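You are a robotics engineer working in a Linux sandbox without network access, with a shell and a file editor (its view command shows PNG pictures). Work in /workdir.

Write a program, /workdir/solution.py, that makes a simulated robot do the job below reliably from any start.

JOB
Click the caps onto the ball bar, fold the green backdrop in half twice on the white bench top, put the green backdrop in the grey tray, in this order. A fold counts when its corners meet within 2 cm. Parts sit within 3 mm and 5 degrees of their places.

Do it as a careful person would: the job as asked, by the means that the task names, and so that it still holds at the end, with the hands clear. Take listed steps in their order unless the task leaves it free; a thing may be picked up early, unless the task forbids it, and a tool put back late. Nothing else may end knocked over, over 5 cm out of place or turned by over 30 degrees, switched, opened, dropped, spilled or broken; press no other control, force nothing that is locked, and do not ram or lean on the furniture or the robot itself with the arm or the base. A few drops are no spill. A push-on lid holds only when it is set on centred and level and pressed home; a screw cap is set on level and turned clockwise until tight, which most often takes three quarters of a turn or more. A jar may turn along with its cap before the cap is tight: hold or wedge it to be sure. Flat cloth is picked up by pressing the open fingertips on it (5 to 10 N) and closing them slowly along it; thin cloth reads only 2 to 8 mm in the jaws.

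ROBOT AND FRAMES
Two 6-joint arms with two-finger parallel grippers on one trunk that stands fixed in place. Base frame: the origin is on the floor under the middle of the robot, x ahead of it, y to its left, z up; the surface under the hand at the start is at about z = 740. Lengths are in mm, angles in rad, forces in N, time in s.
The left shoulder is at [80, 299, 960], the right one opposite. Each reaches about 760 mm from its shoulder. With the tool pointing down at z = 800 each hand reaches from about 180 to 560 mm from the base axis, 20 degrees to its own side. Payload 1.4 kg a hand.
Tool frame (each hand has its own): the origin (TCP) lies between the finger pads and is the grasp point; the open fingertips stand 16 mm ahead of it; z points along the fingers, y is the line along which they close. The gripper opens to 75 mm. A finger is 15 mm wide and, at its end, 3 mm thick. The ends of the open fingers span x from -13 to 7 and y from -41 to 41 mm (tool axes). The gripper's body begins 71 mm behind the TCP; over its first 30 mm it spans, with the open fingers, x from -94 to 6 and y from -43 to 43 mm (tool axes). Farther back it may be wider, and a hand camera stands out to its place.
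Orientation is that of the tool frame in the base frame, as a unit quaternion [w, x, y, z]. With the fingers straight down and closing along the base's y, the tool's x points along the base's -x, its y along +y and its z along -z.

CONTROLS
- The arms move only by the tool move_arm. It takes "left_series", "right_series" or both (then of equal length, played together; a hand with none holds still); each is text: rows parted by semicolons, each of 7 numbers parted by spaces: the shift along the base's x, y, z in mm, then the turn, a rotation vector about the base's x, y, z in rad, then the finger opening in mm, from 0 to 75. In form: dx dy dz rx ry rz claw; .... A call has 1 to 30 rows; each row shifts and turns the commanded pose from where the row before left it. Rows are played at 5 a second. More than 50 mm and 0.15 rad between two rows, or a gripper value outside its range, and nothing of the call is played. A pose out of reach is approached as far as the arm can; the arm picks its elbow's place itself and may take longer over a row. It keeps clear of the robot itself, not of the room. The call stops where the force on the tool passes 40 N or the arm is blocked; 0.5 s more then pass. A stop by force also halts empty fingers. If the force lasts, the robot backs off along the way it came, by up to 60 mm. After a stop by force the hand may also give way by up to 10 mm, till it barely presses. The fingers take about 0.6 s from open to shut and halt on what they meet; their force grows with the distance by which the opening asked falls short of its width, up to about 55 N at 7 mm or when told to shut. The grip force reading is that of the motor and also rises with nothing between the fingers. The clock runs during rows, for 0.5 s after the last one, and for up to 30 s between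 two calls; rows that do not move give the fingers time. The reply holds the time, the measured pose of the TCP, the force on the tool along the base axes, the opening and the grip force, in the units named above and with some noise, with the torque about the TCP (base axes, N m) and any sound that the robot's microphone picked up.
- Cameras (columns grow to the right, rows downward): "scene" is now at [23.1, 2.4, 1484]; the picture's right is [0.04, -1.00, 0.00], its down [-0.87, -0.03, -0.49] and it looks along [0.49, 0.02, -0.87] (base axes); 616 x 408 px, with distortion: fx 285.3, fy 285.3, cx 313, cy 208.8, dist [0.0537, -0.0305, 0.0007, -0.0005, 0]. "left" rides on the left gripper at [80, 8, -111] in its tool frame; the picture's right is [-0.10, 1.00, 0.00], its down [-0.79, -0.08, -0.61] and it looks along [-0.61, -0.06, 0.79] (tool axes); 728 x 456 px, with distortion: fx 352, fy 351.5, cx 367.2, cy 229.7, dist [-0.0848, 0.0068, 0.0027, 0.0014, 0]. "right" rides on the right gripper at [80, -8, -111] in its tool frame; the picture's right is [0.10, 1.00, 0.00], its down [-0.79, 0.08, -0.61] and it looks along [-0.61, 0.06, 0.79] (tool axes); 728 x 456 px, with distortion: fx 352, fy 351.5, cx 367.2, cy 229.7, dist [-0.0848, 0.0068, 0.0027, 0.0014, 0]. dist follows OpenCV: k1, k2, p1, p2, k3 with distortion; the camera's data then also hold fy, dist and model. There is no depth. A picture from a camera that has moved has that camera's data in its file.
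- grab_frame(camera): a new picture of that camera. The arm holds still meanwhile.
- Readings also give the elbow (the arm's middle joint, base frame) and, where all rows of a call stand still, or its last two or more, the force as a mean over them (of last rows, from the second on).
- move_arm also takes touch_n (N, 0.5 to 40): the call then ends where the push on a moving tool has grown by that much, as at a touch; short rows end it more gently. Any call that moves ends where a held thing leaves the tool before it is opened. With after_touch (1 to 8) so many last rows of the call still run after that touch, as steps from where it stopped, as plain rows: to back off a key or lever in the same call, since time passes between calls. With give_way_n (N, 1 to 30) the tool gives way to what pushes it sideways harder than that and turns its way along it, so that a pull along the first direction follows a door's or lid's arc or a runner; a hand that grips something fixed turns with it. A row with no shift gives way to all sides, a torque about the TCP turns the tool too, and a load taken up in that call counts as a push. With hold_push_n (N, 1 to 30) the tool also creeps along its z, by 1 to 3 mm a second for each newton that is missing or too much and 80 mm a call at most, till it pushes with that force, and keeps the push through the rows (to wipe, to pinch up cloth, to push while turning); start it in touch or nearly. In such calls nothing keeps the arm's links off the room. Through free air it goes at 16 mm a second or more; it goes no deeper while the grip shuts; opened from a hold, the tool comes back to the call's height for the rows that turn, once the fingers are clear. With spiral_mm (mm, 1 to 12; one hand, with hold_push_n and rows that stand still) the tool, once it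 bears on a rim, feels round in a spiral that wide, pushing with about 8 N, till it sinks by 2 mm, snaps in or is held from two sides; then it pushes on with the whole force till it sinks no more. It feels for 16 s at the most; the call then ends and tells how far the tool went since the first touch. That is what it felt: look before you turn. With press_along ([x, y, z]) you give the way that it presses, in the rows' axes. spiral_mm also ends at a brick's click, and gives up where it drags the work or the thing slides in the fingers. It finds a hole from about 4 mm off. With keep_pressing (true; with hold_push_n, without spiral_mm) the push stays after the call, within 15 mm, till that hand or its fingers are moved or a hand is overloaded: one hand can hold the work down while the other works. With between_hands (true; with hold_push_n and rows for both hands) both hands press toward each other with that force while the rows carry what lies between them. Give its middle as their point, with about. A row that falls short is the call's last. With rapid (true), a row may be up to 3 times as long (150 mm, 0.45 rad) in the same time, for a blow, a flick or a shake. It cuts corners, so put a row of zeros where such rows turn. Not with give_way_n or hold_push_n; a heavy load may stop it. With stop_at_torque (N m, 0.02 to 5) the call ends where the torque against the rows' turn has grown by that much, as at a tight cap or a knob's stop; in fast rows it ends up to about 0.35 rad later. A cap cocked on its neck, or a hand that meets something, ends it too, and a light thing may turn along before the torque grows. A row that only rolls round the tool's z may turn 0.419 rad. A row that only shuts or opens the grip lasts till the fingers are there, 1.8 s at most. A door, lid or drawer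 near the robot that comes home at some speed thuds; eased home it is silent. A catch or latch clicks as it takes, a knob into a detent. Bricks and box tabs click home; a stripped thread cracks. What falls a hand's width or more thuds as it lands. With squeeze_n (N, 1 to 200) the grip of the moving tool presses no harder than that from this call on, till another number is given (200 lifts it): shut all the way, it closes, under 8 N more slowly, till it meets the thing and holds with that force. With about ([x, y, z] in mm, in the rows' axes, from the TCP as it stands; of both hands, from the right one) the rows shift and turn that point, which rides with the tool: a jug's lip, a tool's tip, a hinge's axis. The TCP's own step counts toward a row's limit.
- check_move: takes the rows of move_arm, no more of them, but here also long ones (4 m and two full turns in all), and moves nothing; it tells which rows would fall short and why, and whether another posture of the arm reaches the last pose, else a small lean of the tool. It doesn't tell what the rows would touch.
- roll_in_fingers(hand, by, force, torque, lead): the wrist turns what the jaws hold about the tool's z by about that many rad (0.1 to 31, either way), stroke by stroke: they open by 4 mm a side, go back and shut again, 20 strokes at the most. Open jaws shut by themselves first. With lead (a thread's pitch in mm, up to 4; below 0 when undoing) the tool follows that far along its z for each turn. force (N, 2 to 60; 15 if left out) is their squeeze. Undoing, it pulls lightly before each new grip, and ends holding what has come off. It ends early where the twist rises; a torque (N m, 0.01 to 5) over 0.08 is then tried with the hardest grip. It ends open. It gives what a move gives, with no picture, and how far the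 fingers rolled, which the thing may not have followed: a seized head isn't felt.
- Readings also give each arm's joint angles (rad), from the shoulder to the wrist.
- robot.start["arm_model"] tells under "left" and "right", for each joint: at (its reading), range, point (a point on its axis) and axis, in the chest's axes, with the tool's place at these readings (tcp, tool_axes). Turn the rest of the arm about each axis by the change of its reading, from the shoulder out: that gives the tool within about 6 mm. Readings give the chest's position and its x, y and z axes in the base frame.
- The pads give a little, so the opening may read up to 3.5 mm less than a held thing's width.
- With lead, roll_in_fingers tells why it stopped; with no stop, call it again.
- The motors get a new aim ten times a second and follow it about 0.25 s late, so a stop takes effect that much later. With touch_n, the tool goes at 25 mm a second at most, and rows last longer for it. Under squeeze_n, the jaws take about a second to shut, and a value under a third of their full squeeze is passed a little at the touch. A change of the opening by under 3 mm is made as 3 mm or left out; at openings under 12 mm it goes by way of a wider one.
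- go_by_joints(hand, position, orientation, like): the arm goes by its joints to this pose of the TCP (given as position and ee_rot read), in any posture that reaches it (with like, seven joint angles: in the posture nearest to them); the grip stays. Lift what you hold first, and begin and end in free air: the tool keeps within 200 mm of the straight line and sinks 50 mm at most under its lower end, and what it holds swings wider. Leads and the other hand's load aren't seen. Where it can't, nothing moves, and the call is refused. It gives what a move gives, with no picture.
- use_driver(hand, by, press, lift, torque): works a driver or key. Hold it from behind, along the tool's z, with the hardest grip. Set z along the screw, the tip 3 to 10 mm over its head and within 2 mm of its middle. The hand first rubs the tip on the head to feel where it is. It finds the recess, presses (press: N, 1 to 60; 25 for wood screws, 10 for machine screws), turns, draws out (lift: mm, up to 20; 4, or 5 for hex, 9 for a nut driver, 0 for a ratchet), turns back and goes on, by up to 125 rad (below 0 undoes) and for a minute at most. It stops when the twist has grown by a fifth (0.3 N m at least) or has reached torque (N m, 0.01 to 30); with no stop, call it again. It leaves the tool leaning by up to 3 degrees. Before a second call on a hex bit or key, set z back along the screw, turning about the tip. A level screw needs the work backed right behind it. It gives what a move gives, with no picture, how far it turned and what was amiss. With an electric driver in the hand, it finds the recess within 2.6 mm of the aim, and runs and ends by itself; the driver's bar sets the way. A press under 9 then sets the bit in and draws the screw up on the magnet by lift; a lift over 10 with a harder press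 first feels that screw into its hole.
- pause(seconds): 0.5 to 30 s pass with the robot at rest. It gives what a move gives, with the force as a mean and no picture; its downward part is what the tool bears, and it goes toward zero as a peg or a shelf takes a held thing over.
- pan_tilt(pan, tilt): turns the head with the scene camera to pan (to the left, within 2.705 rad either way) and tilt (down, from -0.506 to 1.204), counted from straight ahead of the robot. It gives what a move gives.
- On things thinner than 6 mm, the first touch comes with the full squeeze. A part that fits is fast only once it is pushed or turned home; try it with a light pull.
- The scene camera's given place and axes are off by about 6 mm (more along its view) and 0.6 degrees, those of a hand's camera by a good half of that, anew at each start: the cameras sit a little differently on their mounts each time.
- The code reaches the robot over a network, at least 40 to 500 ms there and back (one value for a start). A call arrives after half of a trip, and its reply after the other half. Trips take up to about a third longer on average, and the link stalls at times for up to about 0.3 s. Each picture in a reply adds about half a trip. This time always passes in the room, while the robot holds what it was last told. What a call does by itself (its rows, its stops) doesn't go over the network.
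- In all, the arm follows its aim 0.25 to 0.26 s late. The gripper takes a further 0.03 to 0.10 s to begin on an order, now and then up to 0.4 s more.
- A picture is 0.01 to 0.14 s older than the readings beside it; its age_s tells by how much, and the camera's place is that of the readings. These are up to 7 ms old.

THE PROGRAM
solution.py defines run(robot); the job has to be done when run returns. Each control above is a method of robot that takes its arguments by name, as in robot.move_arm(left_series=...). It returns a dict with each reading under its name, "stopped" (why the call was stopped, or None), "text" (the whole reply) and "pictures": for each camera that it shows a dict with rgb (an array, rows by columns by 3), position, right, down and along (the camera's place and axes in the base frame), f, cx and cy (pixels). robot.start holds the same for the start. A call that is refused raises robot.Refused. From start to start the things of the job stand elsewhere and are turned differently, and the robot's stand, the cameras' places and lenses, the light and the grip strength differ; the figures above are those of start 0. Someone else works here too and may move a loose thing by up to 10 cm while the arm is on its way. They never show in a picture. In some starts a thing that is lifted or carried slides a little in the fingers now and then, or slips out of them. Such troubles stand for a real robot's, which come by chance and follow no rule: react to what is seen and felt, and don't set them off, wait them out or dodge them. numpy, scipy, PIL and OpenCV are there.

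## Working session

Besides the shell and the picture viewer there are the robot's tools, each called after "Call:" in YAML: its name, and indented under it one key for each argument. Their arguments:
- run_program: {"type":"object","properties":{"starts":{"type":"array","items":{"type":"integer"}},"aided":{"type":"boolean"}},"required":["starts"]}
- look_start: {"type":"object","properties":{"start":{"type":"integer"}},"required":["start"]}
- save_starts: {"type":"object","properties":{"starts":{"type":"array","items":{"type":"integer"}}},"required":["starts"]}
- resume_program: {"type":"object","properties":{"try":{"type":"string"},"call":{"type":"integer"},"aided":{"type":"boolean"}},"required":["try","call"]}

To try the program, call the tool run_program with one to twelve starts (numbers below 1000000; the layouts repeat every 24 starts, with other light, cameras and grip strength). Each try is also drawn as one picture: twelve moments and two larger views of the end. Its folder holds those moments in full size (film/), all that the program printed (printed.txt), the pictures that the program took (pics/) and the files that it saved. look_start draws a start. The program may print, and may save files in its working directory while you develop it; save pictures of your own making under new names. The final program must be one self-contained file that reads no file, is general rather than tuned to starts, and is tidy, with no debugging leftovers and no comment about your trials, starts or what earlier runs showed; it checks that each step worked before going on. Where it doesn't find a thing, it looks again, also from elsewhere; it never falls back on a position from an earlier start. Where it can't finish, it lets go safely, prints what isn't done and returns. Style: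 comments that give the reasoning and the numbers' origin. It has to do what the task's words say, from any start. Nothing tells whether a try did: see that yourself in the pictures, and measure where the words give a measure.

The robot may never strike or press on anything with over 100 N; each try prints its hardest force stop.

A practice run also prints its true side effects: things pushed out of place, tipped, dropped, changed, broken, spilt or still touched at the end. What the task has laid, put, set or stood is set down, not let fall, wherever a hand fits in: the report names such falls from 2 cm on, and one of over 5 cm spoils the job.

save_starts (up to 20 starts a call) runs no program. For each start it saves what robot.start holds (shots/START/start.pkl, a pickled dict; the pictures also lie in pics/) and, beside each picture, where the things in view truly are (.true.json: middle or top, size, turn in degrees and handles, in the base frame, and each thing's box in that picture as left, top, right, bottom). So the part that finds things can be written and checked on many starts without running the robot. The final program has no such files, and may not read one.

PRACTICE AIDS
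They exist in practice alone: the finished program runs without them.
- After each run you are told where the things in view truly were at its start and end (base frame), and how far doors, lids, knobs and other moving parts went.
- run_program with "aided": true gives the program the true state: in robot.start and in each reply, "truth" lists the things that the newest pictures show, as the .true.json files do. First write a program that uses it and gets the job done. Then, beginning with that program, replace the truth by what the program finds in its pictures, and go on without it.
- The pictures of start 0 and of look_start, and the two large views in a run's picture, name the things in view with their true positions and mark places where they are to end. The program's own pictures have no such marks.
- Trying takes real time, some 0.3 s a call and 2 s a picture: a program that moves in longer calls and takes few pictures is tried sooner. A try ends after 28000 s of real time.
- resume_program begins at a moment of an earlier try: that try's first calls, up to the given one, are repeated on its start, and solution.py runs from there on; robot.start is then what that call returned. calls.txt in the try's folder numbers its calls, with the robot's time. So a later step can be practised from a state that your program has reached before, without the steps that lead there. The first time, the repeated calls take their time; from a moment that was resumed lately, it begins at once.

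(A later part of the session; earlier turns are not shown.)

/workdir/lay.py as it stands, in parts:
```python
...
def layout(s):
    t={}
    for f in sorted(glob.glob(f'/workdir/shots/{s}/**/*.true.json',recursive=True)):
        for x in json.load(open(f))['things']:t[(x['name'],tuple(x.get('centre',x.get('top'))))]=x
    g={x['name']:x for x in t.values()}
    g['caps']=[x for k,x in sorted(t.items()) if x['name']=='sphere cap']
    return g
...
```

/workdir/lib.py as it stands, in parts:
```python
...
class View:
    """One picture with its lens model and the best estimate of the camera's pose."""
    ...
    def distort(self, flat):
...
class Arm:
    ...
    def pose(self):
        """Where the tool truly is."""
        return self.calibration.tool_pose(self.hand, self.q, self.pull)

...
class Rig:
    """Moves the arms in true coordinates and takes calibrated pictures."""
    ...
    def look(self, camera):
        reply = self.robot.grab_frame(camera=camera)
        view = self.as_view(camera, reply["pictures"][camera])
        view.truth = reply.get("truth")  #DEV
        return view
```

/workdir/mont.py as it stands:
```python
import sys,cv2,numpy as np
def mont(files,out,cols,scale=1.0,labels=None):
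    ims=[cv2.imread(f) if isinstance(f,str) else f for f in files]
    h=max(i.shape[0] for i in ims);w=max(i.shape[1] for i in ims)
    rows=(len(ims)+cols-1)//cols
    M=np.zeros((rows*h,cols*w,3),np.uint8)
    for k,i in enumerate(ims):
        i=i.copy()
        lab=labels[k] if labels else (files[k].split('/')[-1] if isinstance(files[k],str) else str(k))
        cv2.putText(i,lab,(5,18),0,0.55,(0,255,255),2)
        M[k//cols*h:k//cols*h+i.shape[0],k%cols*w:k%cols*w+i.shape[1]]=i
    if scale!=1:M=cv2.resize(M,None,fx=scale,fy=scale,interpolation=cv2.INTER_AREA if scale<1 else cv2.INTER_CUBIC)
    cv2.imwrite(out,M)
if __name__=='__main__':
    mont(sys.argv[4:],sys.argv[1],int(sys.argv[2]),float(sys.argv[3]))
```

```bash
cd /workdir; cat x31.py; echo ------; cat x33.py; echo -----; cat x34.py; echo ------; cat x23.py; echo -----; cat sn.sh lg.sh cm.py build.py lay.py; cat plan.py
```

```text
def run(robot):
    off=2
    rig=restore(robot,'/workdir/runs/017_start0/state.pkl');cal=rig.calibration
    C=cloth(rig);w=40;L=308
    u=unit(C[2]+C[3]-C[0]-C[1]);u[2]=0;v=np.cross(UP,u);yaw=heading(u)
    def R(h,lean,yaw=0):return turn_about(1,-lean*DEG)@tool_axes(yaw-SIDE[h]*np.pi/2)
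    g={h:raised(C[0 if h=='left' else 1]+(L/2+off)*u-SIDE[h]*v*14) for h in SIDE}
    top_pinch(rig,{h:press_pose(g[h],R(h,0,yaw),w) for h in SIDE},w)
    span=np.linalg.norm(rig.arms['left'].pose[0]-rig.arms['right'].pose[0])-2;y0=15;x0=335
    def at(x,z,lean):return {h:tip_pose(np.array([x,y0+SIDE[h]*span/2,741+z]),R(h,lean)) for h in SIDE}
    def go(*W,step=20):lines(rig,{h:[w[h] for w in W] for h in SIDE},step=step)
    lines(rig,{h:[shifted(rig.arms[h].target,30*UP)] for h in SIDE})
    go(at(x0+L/2,L/2,20),at(x0+L/2+30,L/2+20,22));rig.note(robot.pause(seconds=1));st(rig,'hang')
    C=cloth(rig);P(*[np.linalg.norm(C-tip(rig.arms[h]),axis=1).round() for h in SIDE])
    go(at(x0+L/2+20,L/2,22),at(x0+L/2-55,L/2-45,22),step=10);st(rig,'ramp')
    go(at(x0+25,28,25))
    go(at(x0,8,35),step=10);st(rig,'down')
    rig.grip({h:30 for h in SIDE},rows=1)
    lines(rig,{h:[shifted(rig.arms[h].target,np.array([-25,0,25.])),shifted(rig.arms[h].target,np.array([-25,0,90.]))] for h in SIDE})
    park(rig);rig.note(robot.pause(seconds=.5));st(rig,'end');dump(rig);pics(rig,'scene')
------
def run(robot):
    bite,H=variant([(43,240)])
    rig=restore(robot,'/workdir/runs/066_start0/state.pkl');cal=rig.calibration
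    C=cloth(rig);r=rig.arms['right'];l=rig.arms['left'];v=unit(C[0]+C[3]-C[1]-C[2]);v[2]=0;u=np.cross(v,UP);yaw=heading(u)
    Cc=raised((C[1]+C[2])/2);B=Cc-153*u
    def Rs(k,m=0):return {'right':tool_axes(yaw+15*k*DEG,(0+15*k+5*m)*DEG,25*k*DEG),'left':tool_axes(yaw-(40-10*k)*DEG,(45+5*k+12*m)*DEG)}
    R=Rs(0)
    g=edge_pinches(rig,{'right':(Cc-10*u,v,R['right'])},bite,F=11,pic=False);pics(rig,'right')
    t0={'right':raised(g['right'][0]+16*g['right'][1][:,2])}
    lines(rig,{'right':[tipat(t0['right']+5*UP,tool_axes(yaw+10*DEG,0*DEG,20*DEG))]})
    g=edge_pinches(rig,{'left':(B+10*u,R['left'][:,1],R['left'])},bite,F=11,pic=False);pics(rig,'left')
    P('gap',gap_between(*[body_balls(h,rig.arms[h].pose,4) for h in SIDE]))
    t0['left']=raised(g['left'][0]+16*g['left'][1][:,2]);P(t0,Cc,B)
    def at(dy,z,k,m=0):R=Rs(k,m);return {h:tipat(t0[h]+dy*v+z*UP,R[h]) for h in SIDE}
    def go(*W,step=20):
        lines(rig,{h:[w[h] for w in W] for h in SIDE},step=step);P('gap',gap_between(*[body_balls(h,rig.arms[h].pose,4) for h in SIDE]))
    go(at(0,40,1));st(rig,'lift');pics(rig,'right','left')
    go(at(0,120,1),at(0,H,1,1),step=25);st(rig,'high')
    go(at(0,160,1,.5));st(rig,'turn');pics(rig,'right','left')
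    C=cloth(rig);D=(C[0]+C[3])/2;dy=(D-t0['right'])@v-40;P('dy',dy,'dx',(D-Cc)@u)
    go(at(dy-120,130,1),at(dy-30,40,1),at(dy,10,1),step=12);st(rig,'down');pics(rig,'right','left');dump(rig,t0=t0,v=v,u=u,dy=dy)
    rig.grip({h:40 for h in SIDE},rows=1);st(rig,'open');pics(rig,'right','left')
    go(at(dy+70,6,1),at(dy+70,90,1),step=12);st(rig,'up');pics(rig,'right','left')
    park(rig);rig.note(robot.pause(seconds=.5));st(rig,'end',[]);pics(rig,'scene');dump(rig,'end.pkl')
-----
def run(robot):
    rig=restore(robot,'/workdir/runs/014_start0/state.pkl');h='left';a=rig.arms[h];r=rig.arms['right']
    rig.swing({h:a.angles((np.array([300,200,900.]),tool_axes(-20*DEG,20*DEG)))})
    rng=np.random.default_rng(0);out=[]
    for rp in[((470,-130,790),(15,0,30)),((470,-130,790),(0,5,0)),((470,-130,950),(15,20,20)),((470,40,790),(15,20,25)),((420,-60,800),(90,25,0))]:
        rig.swing({'right':r.angles((np.array(rp[0],float),tool_axes(*np.array(rp[1])*DEG)))});RB=body_balls('right',forward('right',r.q),4);n=0
        while n<110:
            p=np.array(rp[0])+[rng.uniform(-200,-20),rng.uniform(-60,170),rng.uniform(-20,70)];R=tool_axes(rng.uniform(-90,10)*DEG,rng.uniform(0,60)*DEG,rng.uniform(-25,25)*DEG)
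            q,sp=inverse(h,p,R)
            if not(sp>5 and (q>JOINT_LOW+.03).all() and (q<JOINT_HIGH-.03).all()):continue
            B=body_balls(h,(p,R),4)
            if not -15<gap_between(B,RB)<70 or (box_distance(B[0][:-14],[-500,-450,794],[165,450,893])-B[1][:-14]).min()<15:continue
            rows=[];cur=a.told;n+=1
            for qq in np.linspace(a.goal,q,4)[1:]:
                m=forward(h,qq);rows.append(np.r_[m[0]-cur[0],turn_between(cur[1],m[1]),75]);cur=m
            t=robot.check_move(left_series=';'.join(' '.join('%.4f'%v for v in w) for w in rows))['text']
            out.append((r.q,q,t))
            if len(out)<5:P(t[:300])
    pickle.dump(out,open('data.pkl','wb'))
------
def run(robot):
    zr,side=variant([(45,0),(80,20)])
    rig=restore(robot,'/workdir/runs/042_start0/state.pkl');cal=rig.calibration
    r=rig.arms['right'];w=55;yr=-38
    pose=press_pose(np.array([425,yr,741.]),RR(8,0),w)
    rig.swing({'right':r.angles(shifted(pose,70*UP))},opening=w);pics(rig,'right')
    top_pinch(rig,{'right':pose},w,12,first=False);pics(rig,'right')
    def go(*W,step=15):lines(rig,{'right':[tipat(np.array([x,y,741+z]),RR(8,s)) for x,y,z,s in W]},step=step)
    go((425,yr-20,12,side),(422,-120,zr,side));st(rig,'a',['right']);pics(rig,'right','scene')
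    go((418,-230,zr,side));st(rig,'b',['right']);pics(rig,'right','scene')
    go((414,-320,zr,side));st(rig,'c',['right']);pics(rig,'scene')
    go((412,-390,20,side),(412,-425,8,side));st(rig,'d',['right'])
    rig.grip({'right':30},rows=1)
    lines(rig,{'right':[shifted(r.target,np.array([0,-10,10.])),shifted(r.target,np.array([0,-10,100.]))]});st(rig,'up',[]);pics(rig,'right')
    park(rig);pics(rig,'scene')
-----
#!/bin/bash
# sn.sh N cols scale pattern: logs + montage of the newest N runs
ds=$(ls -d runs/* | tail -$1); for d in $ds; do echo $d; grep -v "'taken'" $d/log.txt | cut -c1-${W:-240}; done
python3 mont.py v/a.png ${2:-4} ${3:-0.5} $(for d in $ds; do ls $d/pics/*.png | grep -v /000_ | grep -E "${4:-.}" | tail -${K:-100}; done)
#!/bin/bash
# lg.sh N [pattern]: compact logs of the newest N runs
for d in $(ls -d runs/* | tail -$1); do echo $d; grep -E "${2:-.}" $d/log.txt | grep -v "'taken'" | sed -E 's/ F\[[^]]*\]//g; s/([0-9])\.([] ])/\1\2/g; s/([0-9])\.0([], ])/\1\2/g; s/([0-9]\.[0-9])[0-9]{3,}/\1/g; s/np.float64//g; s/ +/ /g' | cut -c1-${W:-260}; done
# cm.py N cols pattern: cropped (around the fingertips) montage of the hand pictures of the newest N runs
import sys,glob,re,cv2,os
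from mont import mont
ds=sorted(glob.glob('runs/*'))[-int(sys.argv[1]):];fs=[f for d in ds for f in sorted(glob.glob(d+'/pics/*.png'),key=lambda f:int(os.path.basename(f).split('_')[0])) if 'scene' not in f]
if len(sys.argv)>3:fs=eval('fs'+sys.argv[3])
m=int(os.environ.get('M',130))
mont([cv2.imread(f)[max(0,175-m):175+m*3//4,346-m+(42 if 'left' in f else 0):346+m+(42 if 'left' in f else 0)] for f in fs],'v/a.png',int(sys.argv[2]),float(os.environ.get('S',1)),[f[5:8]+' '+os.path.basename(f)[:5] for f in fs])
import glob,sys,re
final='final' in sys.argv
s=''.join(open(f).read() for f in sorted(glob.glob('/workdir/src/[a-y]_*.py')))
if final:
    s=re.sub(r'(?ms)^[ ]*#DEV\{\n.*?#DEV\}\n','',s)
    s=''.join(l for l in s.splitlines(True) if '#DEV' not in l)
    open('/workdir/solution.py','w').write(s)
else:
    open('/workdir/lib.py','w').write(s)
    ex=[a for a in sys.argv[1:] if a.endswith('.py')]
    if ex or 'dev' in sys.argv: open('/workdir/solution.py','w').write(s+''.join('\n\n'+open(e).read() for e in ex))
import json,glob,numpy as np
def layout(s):
    t={}
    for f in sorted(glob.glob(f'/workdir/shots/{s}/**/*.true.json',recursive=True)):
        for x in json.load(open(f))['things']:t[(x['name'],tuple(x.get('centre',x.get('top'))))]=x
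    g={x['name']:x for x in t.values()}
    g['caps']=[x for k,x in sorted(t.items()) if x['name']=='sphere cap']
    return g
if __name__=='__main__':
  for s in range(24):
    g=layout(s);c=g.get('green backdrop');tr=g.get('grey tray') or g.get('tray');b=g.get('ball bar')
    C=np.array(c['own_corners']) if c else np.zeros((4,3))
    print(s,'bar',b and b['centre'][:2],b and b['yaw'],'tray',tr and tr.get('centre',tr.get('top'))[:2],tr and tr['yaw'],'cloth',C.mean(0)[:2].round(),round(np.degrees(np.arctan2(*(C[3]+C[2]-C[0]-C[1])[1::-1]))))
from kin import *
def ikv(h,p,R):
    s=SIDE[h];W=p-166.3*R[:,:,2]-44*R[:,:,0]-[60,300*s,960.]
    az=np.arctan2(W[:,1],W[:,0]);c,sn=np.cos(az),np.sin(az)
    rad=c[:,None]*R[:,0]+sn[:,None]*R[:,1];tan=-sn[:,None]*R[:,0]+c[:,None]*R[:,1]
    yaw=np.arcsin(np.clip(tan[:,2],-1,1));pitch=np.arctan2(-R[:,2,2],rad[:,2]);pitch=np.where(pitch<-np.pi/2,pitch+2*np.pi,pitch)
    roll=np.arctan2(tan[:,0],tan[:,1])
    u=np.hypot(W[:,0],W[:,1])-20-74*np.cos(pitch);v=W[:,2]+74*np.sin(pitch);L1,L2=264.,np.hypot(245,60)
    k=(u*u+v*v-L1*L1-L2*L2)/(2*L1*L2);e=np.arccos(np.clip(k,-1,1))
    q1=np.arctan2(u,v)-np.arctan2(L2*np.sin(e),L1+L2*np.cos(e));q3=e+np.arctan2(60,245)
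    q=np.stack([-s*az,q1,0*az,q3,pitch-q1-q3+np.pi/2,np.pi/2+s*yaw,-s*roll],1)
    return q,L1+L2-np.hypot(u,v)
def hand_points(w,s=1):
    P=[]
    for sg in(1,-1):
        for z,xb,t in((16,-7,3),(6,-16,4.5),(-6,-27,6),(-20,-40,10),(-32,-53,15),(-42,-66,19),(-52,-94,24),(-70,-94,24)):
            for x in np.linspace(7,xb,int((7-xb)/16)+2):
                P+=[[x,sg*(w/2+t),z,0]]+([[x,sg*(w/2+1),z,0]] if z<0 else [])
    P+=[[x,y,z,0] for x in(6,-27,-60,-94) for y in(-45,-22,0,22,45) for z in(-64,-100)]
    P+=[[87,9*s,-120,18],[55,5*s,-121,7],[25,3*s,-121,7],[-44,0,-125,32],[-44,0,-166,38]]
    return np.array(P,float)
def seg_dist(X,c,a,r,L):
    d=X-c;t=d@a;rho=np.sqrt(np.maximum((d*d).sum(-1)-t*t,0))-r;t=np.abs(t)-L/2
    return np.minimum(np.maximum(rho,t),0)+np.hypot(np.maximum(rho,0),np.maximum(t,0))
def box_dist(X,lo,hi):
    d=np.maximum(np.array(lo)-X,X-np.array(hi));return np.minimum(d.max(-1),0)+np.linalg.norm(np.maximum(d,0),axis=-1)
Z=np.array([0,0,1.])
def clearance(p,R,w,world,skip=None):
    H=hand_points(w);X=p[:,None]+np.einsum('nij,kj->nki',R,H[:,:3]);bar=world['bar']
    slack=np.clip((-H[:,2]-10)/60,0,1)*6+H[:,3]
    d=np.minimum(X[...,2]-740+4,box_dist(X,[-500,-450,700],[170,450,900])-15)
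    d=np.minimum(d,bar[0]+410-X[...,0])
    d=np.minimum(d,box_dist(X,[bar[0]-130,bar[1]-22,700],[bar[0]+130,bar[1]+22,758]))
    for k,dx in enumerate((-105,-35,35,105)):
        if skip==('ball',k):continue
        c=np.array([bar[0]+dx,bar[1],783.]);d=np.minimum(d,seg_dist(X,c,Z,19,50) if k in world['done'] else seg_dist(X,c-3*Z,Z,16,44))
    for k,(c,a) in enumerate(world['caps']):
        if skip!=('cap',k):d=np.minimum(d,seg_dist(X,c,a,19,50))
    return (d-slack).min(1)
def poses(c,a,th,phis,grip=(1.5,0,3.),back=3):
    """tool poses holding cap (c, open dir a) with axis (sin th,0,cos th) in the tool"""
    u=np.cross(Z,a) if abs(a[2])<.9 else np.array([0,1.,0]);u/=np.linalg.norm(u);v=np.cross(a,u)
    y=np.cos(phis)[:,None]*u+np.sin(phis)[:,None]*v;b=np.cross(y,a)
    z=np.cos(th)*a-np.sin(th)*b;x=np.sin(th)*a+np.cos(th)*b;R=np.stack([x,y,z],2)
    return c-back*a-R@np.array(grip),R
def score(p,R,w,world,skip):
    q,sl=ikv('left',p,R);m=np.minimum(q-LO,HI-q)[:,[0,1,3,4,5,6]].min(1);m=np.minimum(m,2.75-q[:,3]);m=np.minimum(m,1.35-abs(q[:,5]-np.pi/2))
    s=np.minimum(m*100,sl*1.0);ok=s>0
    if ok.any():s[ok]=np.minimum(s[ok],clearance(p[ok],R[ok],w,world,skip))
    return s
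if __name__=='__main__':
    import json
    TH=np.radians(np.arange(-130,131,5));PH=np.radians(np.r_[-20:21:10,160:201:10]);PA=np.radians(np.arange(0,360,5))
    for s in range(24):
        th={}
        for c in ['scene','left','right']:
            for t in json.load(open(f'shots/{s}/pics/000_{c}.true.json'))['things']:th[(t['name'],tuple(t.get('centre',t.get('top'))))]=t
        W=dict(done=[],caps=[])
        for (n,p),t in sorted(th.items()):
            if n=='ball bar':W['bar']=p
            if n=='sphere cap':y=np.radians(t['yaw']);W['caps'].append((np.array(p),np.array([np.cos(y),np.sin(y),0]) if t['tilt'] else -Z))
        W0=dict(W,caps=[],done=[0,1,2,3])
        B=np.array([[score(*poses(np.array([W['bar'][0]+dx,W['bar'][1],783.]),-Z,t,PA),50,W0,('ball',k)).max() for t in TH] for k,dx in enumerate((-105,-35,35,105))])
        line=f'{s:2d} bar{W["bar"][:2]} '
        for k,(c,a) in enumerate(W['caps']):
            for sg in(1,-1):
                P=np.array([score(*poses(c,a*sg,t,PH if abs(a[2])<.5 else PA),58,W,('cap',k)).max() for t in TH])
                D=np.minimum(B,P).max(1)
                if sg==1:line+=f' | {c[0]:.0f},{c[1]:.0f} any{P.max():.0f} '
                line+=''.join('#' if d>5 else '+' if d>2 else '.' for d in D)+' '
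        print(line)
        if s in(0,8):
            for k in range(4):print('   ball',k,[int(round(np.degrees(t))) for t,b in zip(TH,B[k]) if b>4])
```

View /workdir/start0/pics/000_scene.png

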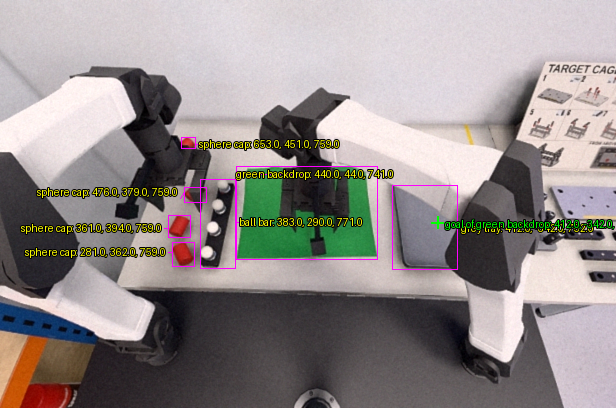

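```bash
cd /workdir
python3 - <<E
from lay import *
for s in range(24):
    g=layout(s);b=g['ball bar']['centre']
    o=[]
    for c in g['caps']:
        p=np.array(c['centre']);r=np.hypot(p[0]-60,p[1]-300);az=np.degrees(np.arctan2(p[1]-300,p[0]-60))
        o.append(f"({p[0]:.0f},{p[1]:.0f} r{r:.0f} o{(c['yaw']+180-az+180)%360-180:.0f}{'' if c['tilt'] else ' STAND'})")
    print(s,b[:2],' '.join(o))
print(layout(0)['caps'][0],layout(0)['ball bar'],layout(11)['caps'])
E
```

```text
0 [383.0, 290.0] (281,362 r230 o20) (361,394 r315 o-28) (476,379 r423 o-42) (653,451 r612 o135)
1 [433.0, 290.0] (388,440 r357 o53) (473,442 r437 o-15) (641,232 r585 o-83) (644,425 r597 o19)
2 [483.0, 340.0] (444,432 r406 o4) (461,504 r450 o-132) (546,408 r498 o67) (641,464 r604 o126)
3 [433.0, 390.0] (274,516 r304 o-135) (376,471 r359 o-36) (516,562 r526 o146) (659,474 r624 o-148)
4 [483.0, 290.0] (381,436 r349 o44) (459,395 r410 o-174) (662,305 r602 o-122) (773,303 r713 o-29)
5 [383.0, 290.0] (272,385 r228 o-115) (363,367 r310 o93) (395,459 r371 o94) (568,369 r513 o80)
6 [383.0, 290.0] (237,379 r194 o171) (308,458 r294 o52) (537,457 r502 o-96) (675,287 r615 o-163)
7 [483.0, 290.0] (369,407 r327 o-49) (475,358 r419 o97) (601,382 r547 o84) (671,347 r613 o136)
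8 [533.0, 190.0] (396,356 r341 o110) (517,349 r460 o-31) (564,278 r504 o-22) (723,272 r664 o-177)
9 [433.0, 340.0] (327,423 r294 o-143) (410,474 r391 o81) (479,461 r449 o53) (641,430 r595 o-113)
10 [383.0, 290.0] (248,357 r196 o-119) (350,429 r317 o-27) (408,371 r355 o158) (613,347 r555 o89)
11 [533.0, 240.0] (432,317 r372 o-119) (506,302 r446 o105 STAND) (517,391 r466 o176) (701,381 r646 o165)
12 [433.0, 340.0] (311,491 r315 o109) (403,431 r367 o113) (412,504 r407 o-23) (715,315 r655 o-131)
13 [483.0, 290.0] (340,428 r308 o-50) (421,440 r387 o-99) (630,377 r575 o-173) (780,318 r720 o-146)
14 [483.0, 340.0] (348,418 r311 o-162) (434,502 r425 o-54) (507,416 r462 o23) (647,445 r605 o152)
15 [483.0, 290.0] (350,372 r299 o121) (447,442 r412 o176) (578,387 r525 o-25) (781,329 r722 o60)
16 [483.0, 340.0] (387,483 r375 o160) (443,409 r398 o169) (461,491 r444 o-4) (593,415 r545 o-85)
17 [383.0, 340.0] (333,426 r301 o139) (365,503 r366 o70) (437,438 r401 o80) (508,433 r467 o107)
18 [483.0, 390.0] (361,476 r349 o-13) (412,550 r432 o4) (460,465 r433 o130) (566,517 r551 o132)
19 [433.0, 290.0] (404,438 r371 o-121) (535,361 r479 o41) (561,446 r522 o170) (676,289 r616 o99)
20 [433.0, 290.0] (320,382 r273 o52) (403,364 r349 o22) (496,410 r450 o94) (569,369 r514 o-155)
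21 [483.0, 340.0] (370,455 r347 o33) (451,467 r425 o-114) (574,498 r551 o169) (619,414 r571 o178)
22 [483.0, 290.0] (398,358 r343 o148) (519,467 r488 o160) (537,354 r480 o170) (747,352 r689 o-40)
23 [483.0, 290.0] (336,365 r284 o-18) (380,443 r350 o-152) (415,368 r361 o15) (703,337 r644 o-4)
{'name': 'sphere cap', 'centre': [281.0, 362.0, 759.0], 'size': [38.0, 38.0, 50.0], 'yaw': -144.0, 'tilt': 90, 'foot_top_z': [740.0, 778.0], 'box': [172, 242, 194, 266]} {'name': 'ball bar', 'centre': [383.0, 290.0, 771.0], 'size': [44.0, 260.0, 62.0], 'yaw': -90.0, 'tilt': 0, 'foot_top_z': [740.0, 802.0], 'box': [200, 179, 235, 268]} [{'name': 'sphere cap', 'centre': [432.0, 317.0, 759.0], 'size': [38.0, 38.0, 50.0], 'yaw': 64.0, 'tilt': 90, 'foot_top_z': [740.0, 778.0], 'box': [193, 234, 211, 251]}, {'name': 'sphere cap', 'centre': [506.0, 302.0, 765.0], 'size': [38.0, 38.0, 50.0], 'yaw': -75.0, 'tilt': 0, 'foot_top_z': [740.0, 790.0], 'box': [203, 222, 216, 229]}, {'name': 'sphere cap', 'centre': [517.0, 391.0, 759.0], 'size': [38.0, 38.0, 50.0], 'yaw': 7.0, 'tilt': 90, 'foot_top_z': [740.0, 778.0]}, {'name': 'sphere cap', 'centre': [701.0, 381.0, 759.0], 'size': [38.0, 38.0, 50.0], 'yaw': -8.0, 'tilt': 90, 'foot_top_z': [740.0, 778.0]}]
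```

```bash
cd /workdir; ls runs | tail -5; f=$(ls runs/*/data.pkl | tail -1); python3 - <<E
import pickle,re,collections
d=pickle.load(open('$f','rb'))
c=collections.Counter(re.sub(r'[-0-9.]+','#',t[-1])[:420] for t in d)
for k,n in c.most_common(8):print(n,repr(k))
E
cat runs/072_start0/calls.txt | tail -3 | cut -c1-200; ls runs/072_start0; grep -h -o "REPLY.*" runs/*/log.txt | sed -E 's/[-0-9.]+/#/g' | cut -c1-230 | sort | uniq -c | sort -rn | head -20
```

```text
068_start0
069_start0
070_start0
071_start0
072_start0
470 'every row is in reach'
66 'left hand would fall short: row # (row #: the arm would meet the other arm; short by # mm and # rad; no clear posture reaches the last pose from here; it does with the tool turned by [#, #, #] rad about the base axes)'
8 'left hand would fall short: row # (row #: the arm would meet the other arm; short by # mm and # rad; another posture of the arm reaches the last pose)'
4 'left hand would fall short: row #, # (row #: the arm would meet the other arm; short by # mm and # rad; another posture of the arm reaches the last pose)'
2 'left hand would fall short: row #, # (row #: the arm would meet the other arm; short by # mm and # rad; no clear posture reaches the last pose from here; it does with the tool turned by [#, #, #] rad about the base axes)'
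118 194.0 s move_arm
119 195.0 s pause
120 195.1 s grab_frame
calls.txt
end.pkl
film
film.png
log.txt
pics
printed.txt
solution.py
state.pkl
     35 REPLY # ['taken']
     18 REPLY # ['stopped in row # (left hand): the held thing left the tool; the commanded pose is now the measured one']
     11 REPLY # ['stopped in row # (right hand): the held thing left the tool; the commanded pose is now the measured one']
      4 REPLY # ['right hand out of reach, approached as far as the arm can: row # (row #: joint # at its end (# is at the shoulder); short by # mm and # rad)']
      3 REPLY # ['left hand out of reach, approached as far as the arm can: row # (row #: joint # at its end (# is at the shoulder); short by # mm and # rad)']
      3 REPLY # ["left hand out of reach, approached as far as the arm can: row # (row #: the arm would meet the robot's body; short by # mm and # rad)"]
      1 REPLY # ['stops so far: #', 'stopped in row # (left hand): the arm was blocked (arm near the other arm); the commanded pose is now the measured one']
      1 REPLY # ['right hand out of reach, approached as far as the arm can: row # (row #: the arm would meet the other arm; short by # mm and # rad)']
      1 REPLY # ['left hand out of reach, approached as far as the arm can: row # (row #: the arm would meet the other arm; short by # mm and # rad)']
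      1 REPLY # ['left hand out of reach, approached as far as the arm can: row # (row #: the arm would meet the other arm; short by # mm and # rad)', 'right hand out of reach, approached as far as the arm can: row # (row #: the arm would
```

```bash
cd /workdir; python3 mont.py v/a.png 3 1 shots/8/pics/000_scene.png shots/11/pics/000_scene.png shots/15/pics/000_scene.png shots/18/pics/000_left.png shots/8/pics/000_left.png shots/6/pics/000_left.png; ls shots
```

```text
0
1
10
11
12
13
14
15
16
17
18
19
2
20
21
22
23
3
4
5
6
7
8
9
```

View /workdir/v/a.png

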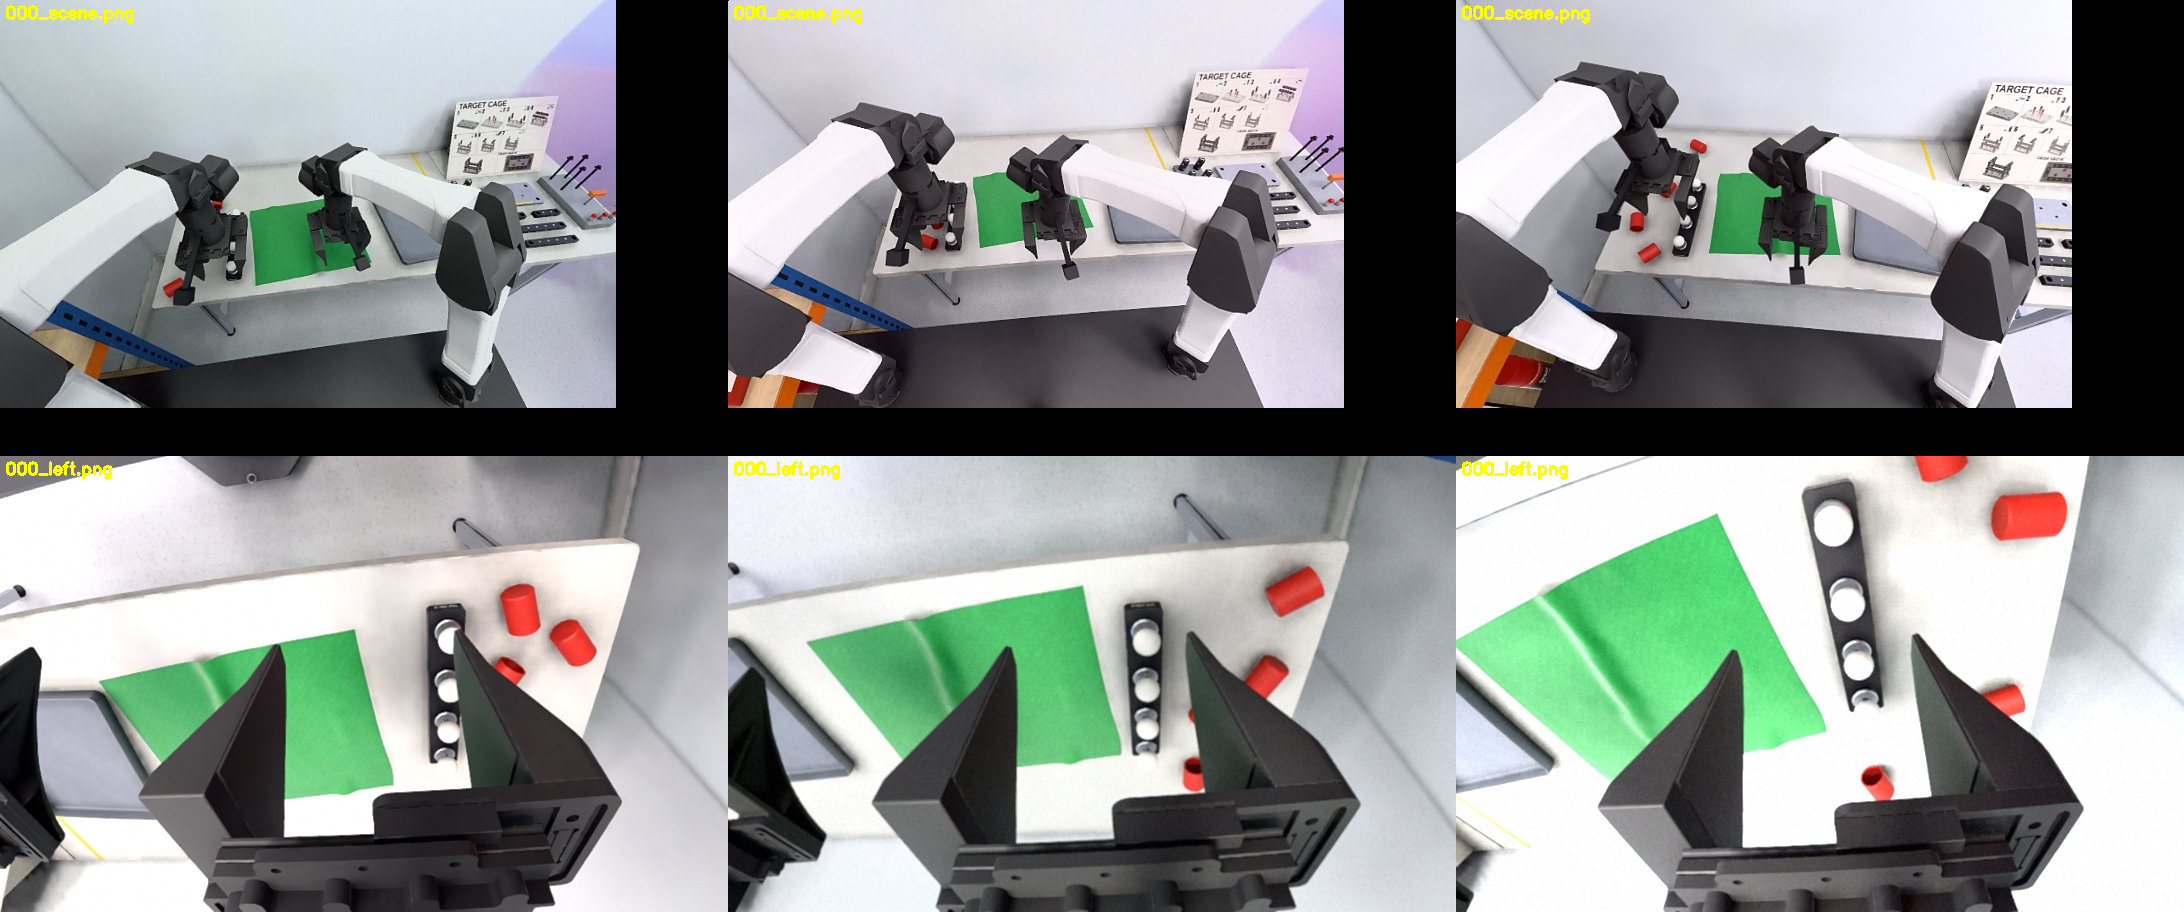

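```bash
cd /workdir; cat > x35.py <<E
def run(robot):
    rig=Rig(robot)
    for p,t in[(1.0,.9),(1.3,.5),(1.5,.0),(.7,.3)]:
        robot.pan_tilt(pan=p,tilt=t);rig.look('scene')
E
python3 build.py xdev.py x35.py
```

```text
(no output)
```

Call:
run_program:
  starts: [8,18]
  aided: true

```text
start 8: the program ran to its end; ended at 10 s after 8 calls; force stops 0; side effects: none; picture: runs/073_start8/film.png
truly, at the start (base frame, mm): sphere cap middle [396.0, 356.0, 759.0], turned -61.0 degrees; sphere cap middle [517.0, 349.0, 759.0], turned 155.0 degrees; sphere cap middle [564.0, 278.0, 759.0], turned 156.0 degrees; sphere cap middle [723.0, 272.0, 759.0], turned 1.0 degrees; green backdrop middle [544.0, -51.0, 741.0], its own corners [[375.0, 124.0, 741.0], [408.0, -254.0, 741.0], [714.0, -226.0, 741.0], [679.0, 150.0, 742.0]], 99% lying open; white bench top top [648.0, -395.0, 740.0], turned -90.0 degrees; tray top [537.0, -461.0, 744.0], turned -85.0 degrees; ball bar middle [533.0, 190.0, 771.0], turned -90.0 degrees
truly, at the end (base frame, mm): sphere cap middle [396.0, 356.0, 759.0], turned -61.0 degrees; sphere cap middle [517.0, 349.0, 759.0], turned 155.0 degrees; sphere cap middle [564.0, 278.0, 759.0], turned 156.0 degrees; sphere cap middle [723.0, 272.0, 759.0], turned 1.0 degrees; green backdrop middle [544.0, -51.0, 741.0], its own corners [[375.0, 124.0, 741.0], [408.0, -254.0, 741.0], [714.0, -226.0, 741.0], [679.0, 150.0, 742.0]], 99% lying open; white bench top top [648.0, -395.0, 740.0], turned -90.0 degrees; tray top [537.0, -461.0, 744.0], turned -85.0 degrees; ball bar middle [533.0, 190.0, 771.0], turned -90.0 degrees

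start 18: the program ran to its end; ended at 6 s after 8 calls; force stops 0; side effects: none; picture: runs/073_start18/film.png
truly, at the start (base frame, mm): sphere cap middle [361.0, 476.0, 759.0], turned -163.0 degrees; sphere cap middle [566.0, 517.0, 759.0], turned -25.0 degrees; sphere cap middle [460.0, 465.0, 759.0], turned -28.0 degrees; sphere cap middle [412.0, 550.0, 759.0], turned -141.0 degrees; green backdrop middle [544.0, 105.0, 741.0], its own corners [[374.0, 279.0, 741.0], [409.0, -99.0, 741.0], [715.0, -69.0, 741.0], [677.0, 307.0, 742.0]], 99% lying open; white bench top top [598.0, -195.0, 740.0], turned -90.0 degrees; tray top [554.0, -236.0, 744.0], turned -95.0 degrees; ball bar middle [483.0, 390.0, 771.0], turned -90.0 degrees
truly, at the end (base frame, mm): sphere cap middle [361.0, 476.0, 759.0], turned -163.0 degrees; sphere cap middle [566.0, 517.0, 759.0], turned -25.0 degrees; sphere cap middle [460.0, 465.0, 759.0], turned -28.0 degrees; sphere cap middle [412.0, 550.0, 759.0], turned -141.0 degrees; green backdrop middle [544.0, 105.0, 741.0], its own corners [[374.0, 279.0, 741.0], [409.0, -99.0, 741.0], [715.0, -69.0, 741.0], [677.0, 307.0, 742.0]], 99% lying open; white bench top top [598.0, -195.0, 740.0], turned -90.0 degrees; tray top [554.0, -236.0, 744.0], turned -95.0 degrees; ball bar middle [483.0, 390.0, 771.0], turned -90.0 degrees
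```

```bash
cd /workdir; python3 mont.py v/a.png 4 0.8 $(ls runs/073_start8/pics/*.png runs/073_start18/pics/*.png | grep -v /000_); ls runs/073_start8/pics
```

```text
000_left.json
000_left.png
000_right.json
000_right.png
000_scene.json
000_scene.png
002_scene.json
002_scene.png
004_scene.json
004_scene.png
006_scene.json
006_scene.png
008_scene.json
008_scene.png
```

View /workdir/v/a.png

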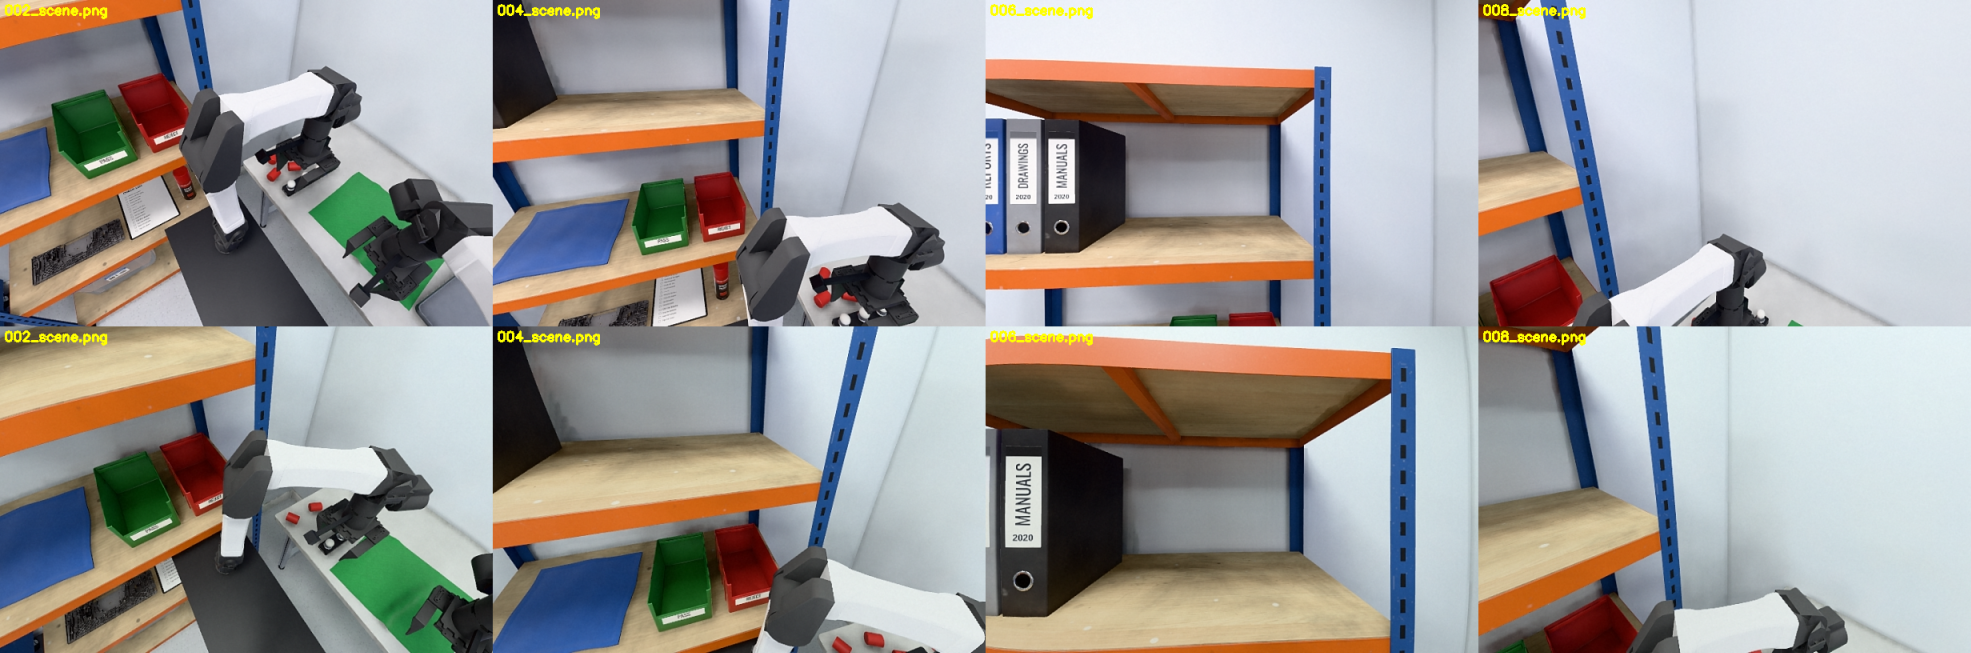

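```bash
cd /workdir; python3 - <<E
from lib import *
import json
L=[]
for s,bar,px in((8,(533,190),[(431,190),(412,190)]),(18,(483,390),[(536,190),(507,190)])):
    d=json.load(open(f'runs/073_start{s}/pics/006_scene.json'));d['rgb']=cv2.imread(f'runs/073_start{s}/pics/006_scene.png')[...,::-1]
    v=View('scene',d);f=(np.array(px)-v.centre)/v.focal
    for _ in range(8):f=f+(px-v.distort(f))/v.focal
    r=np.c_[f,np.ones(2)]@v.pose[1].T;print(v.pose[0],np.degrees(np.arctan2(r[:,1],r[:,0])),v.focal)
    L.append((v.pose[0][:2]-bar,r[:,:2]))
for k in(0,1):
    t=np.linalg.solve(np.c_[L[0][1][k],-L[1][1][k]],L[1][0]-L[0][0]);print(L[0][0]+t[0]*L[0][1][k])
E
```

```text
[ -39.3   95.6 1580. ] [61.13813011 64.70346727] [252.6 252.6]
[ -39.    95.6 1579.8] [47.66093315 51.38901523] [278.3 278.3]
[-928.29752531 -740.30398521]
[-876.79991225 -738.67545222]
```

```bash
cd /workdir; python3 - <<E
from lib import *
import json,glob
for s in (8,18):
  A=[];
  for k in (2,4,6,8):
    d=json.load(open(f'runs/073_start{s}/pics/00{k}_scene.json'));im=cv2.imread(f'runs/073_start{s}/pics/00{k}_scene.png');d['rgb']=im[...,::-1]
    v=View('scene',d);b,g,r=cv2.split(im.astype(float));m=(b>1.6*r)&(b>1.2*g)&(b>50)
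    n,lab,st,_=cv2.connectedComponentsWithStats(cv2.morphologyEx(m.astype(np.uint8),cv2.MORPH_CLOSE,np.ones((5,5))))
    ys,xs=np.nonzero(m);px=np.c_[xs,ys].astype(float);f=(px-v.centre)/v.focal
    for _ in range(8):f=f+(px-v.distort(f))/v.focal
    ray=np.c_[f,np.ones(len(f))]@v.pose[1].T;az=np.degrees(np.arctan2(ray[:,1],ray[:,0]));el=ray[:,2]/np.hypot(ray[:,0],ray[:,1])
    az=az[el>-1.0]
    print(s,k,v.pose[0],np.percentile(az,[.5,2]).round(2),v.pose[1][:,2].round(2))
E
```

```text
8 2 [  -3.3   66.6 1495.5] [51.69 52.  ] [ 0.34  0.52 -0.78]
8 4 [ -20.3   92.6 1531.1] [47.31 47.49] [ 0.24  0.85 -0.48]
8 6 [ -39.3   95.6 1580. ] [45.13 45.15] [ 0.07  1.   -0.  ]
8 8 [  29.7   63.7 1550.4] [55.87 56.03] [ 0.73  0.61 -0.3 ]
18 2 [  -3.2   66.5 1495.4] [67.97 68.19] [ 0.34  0.52 -0.78]
18 4 [ -20.2   92.6 1531.1] [65.19 65.41] [ 0.24  0.85 -0.48]
18 6 [ -39.    95.6 1579.8] [63.16 63.25] [ 0.07  1.   -0.  ]
18 8 [  29.7   63.6 1550.4] [71.52 71.61] [ 0.73  0.61 -0.3 ]
```

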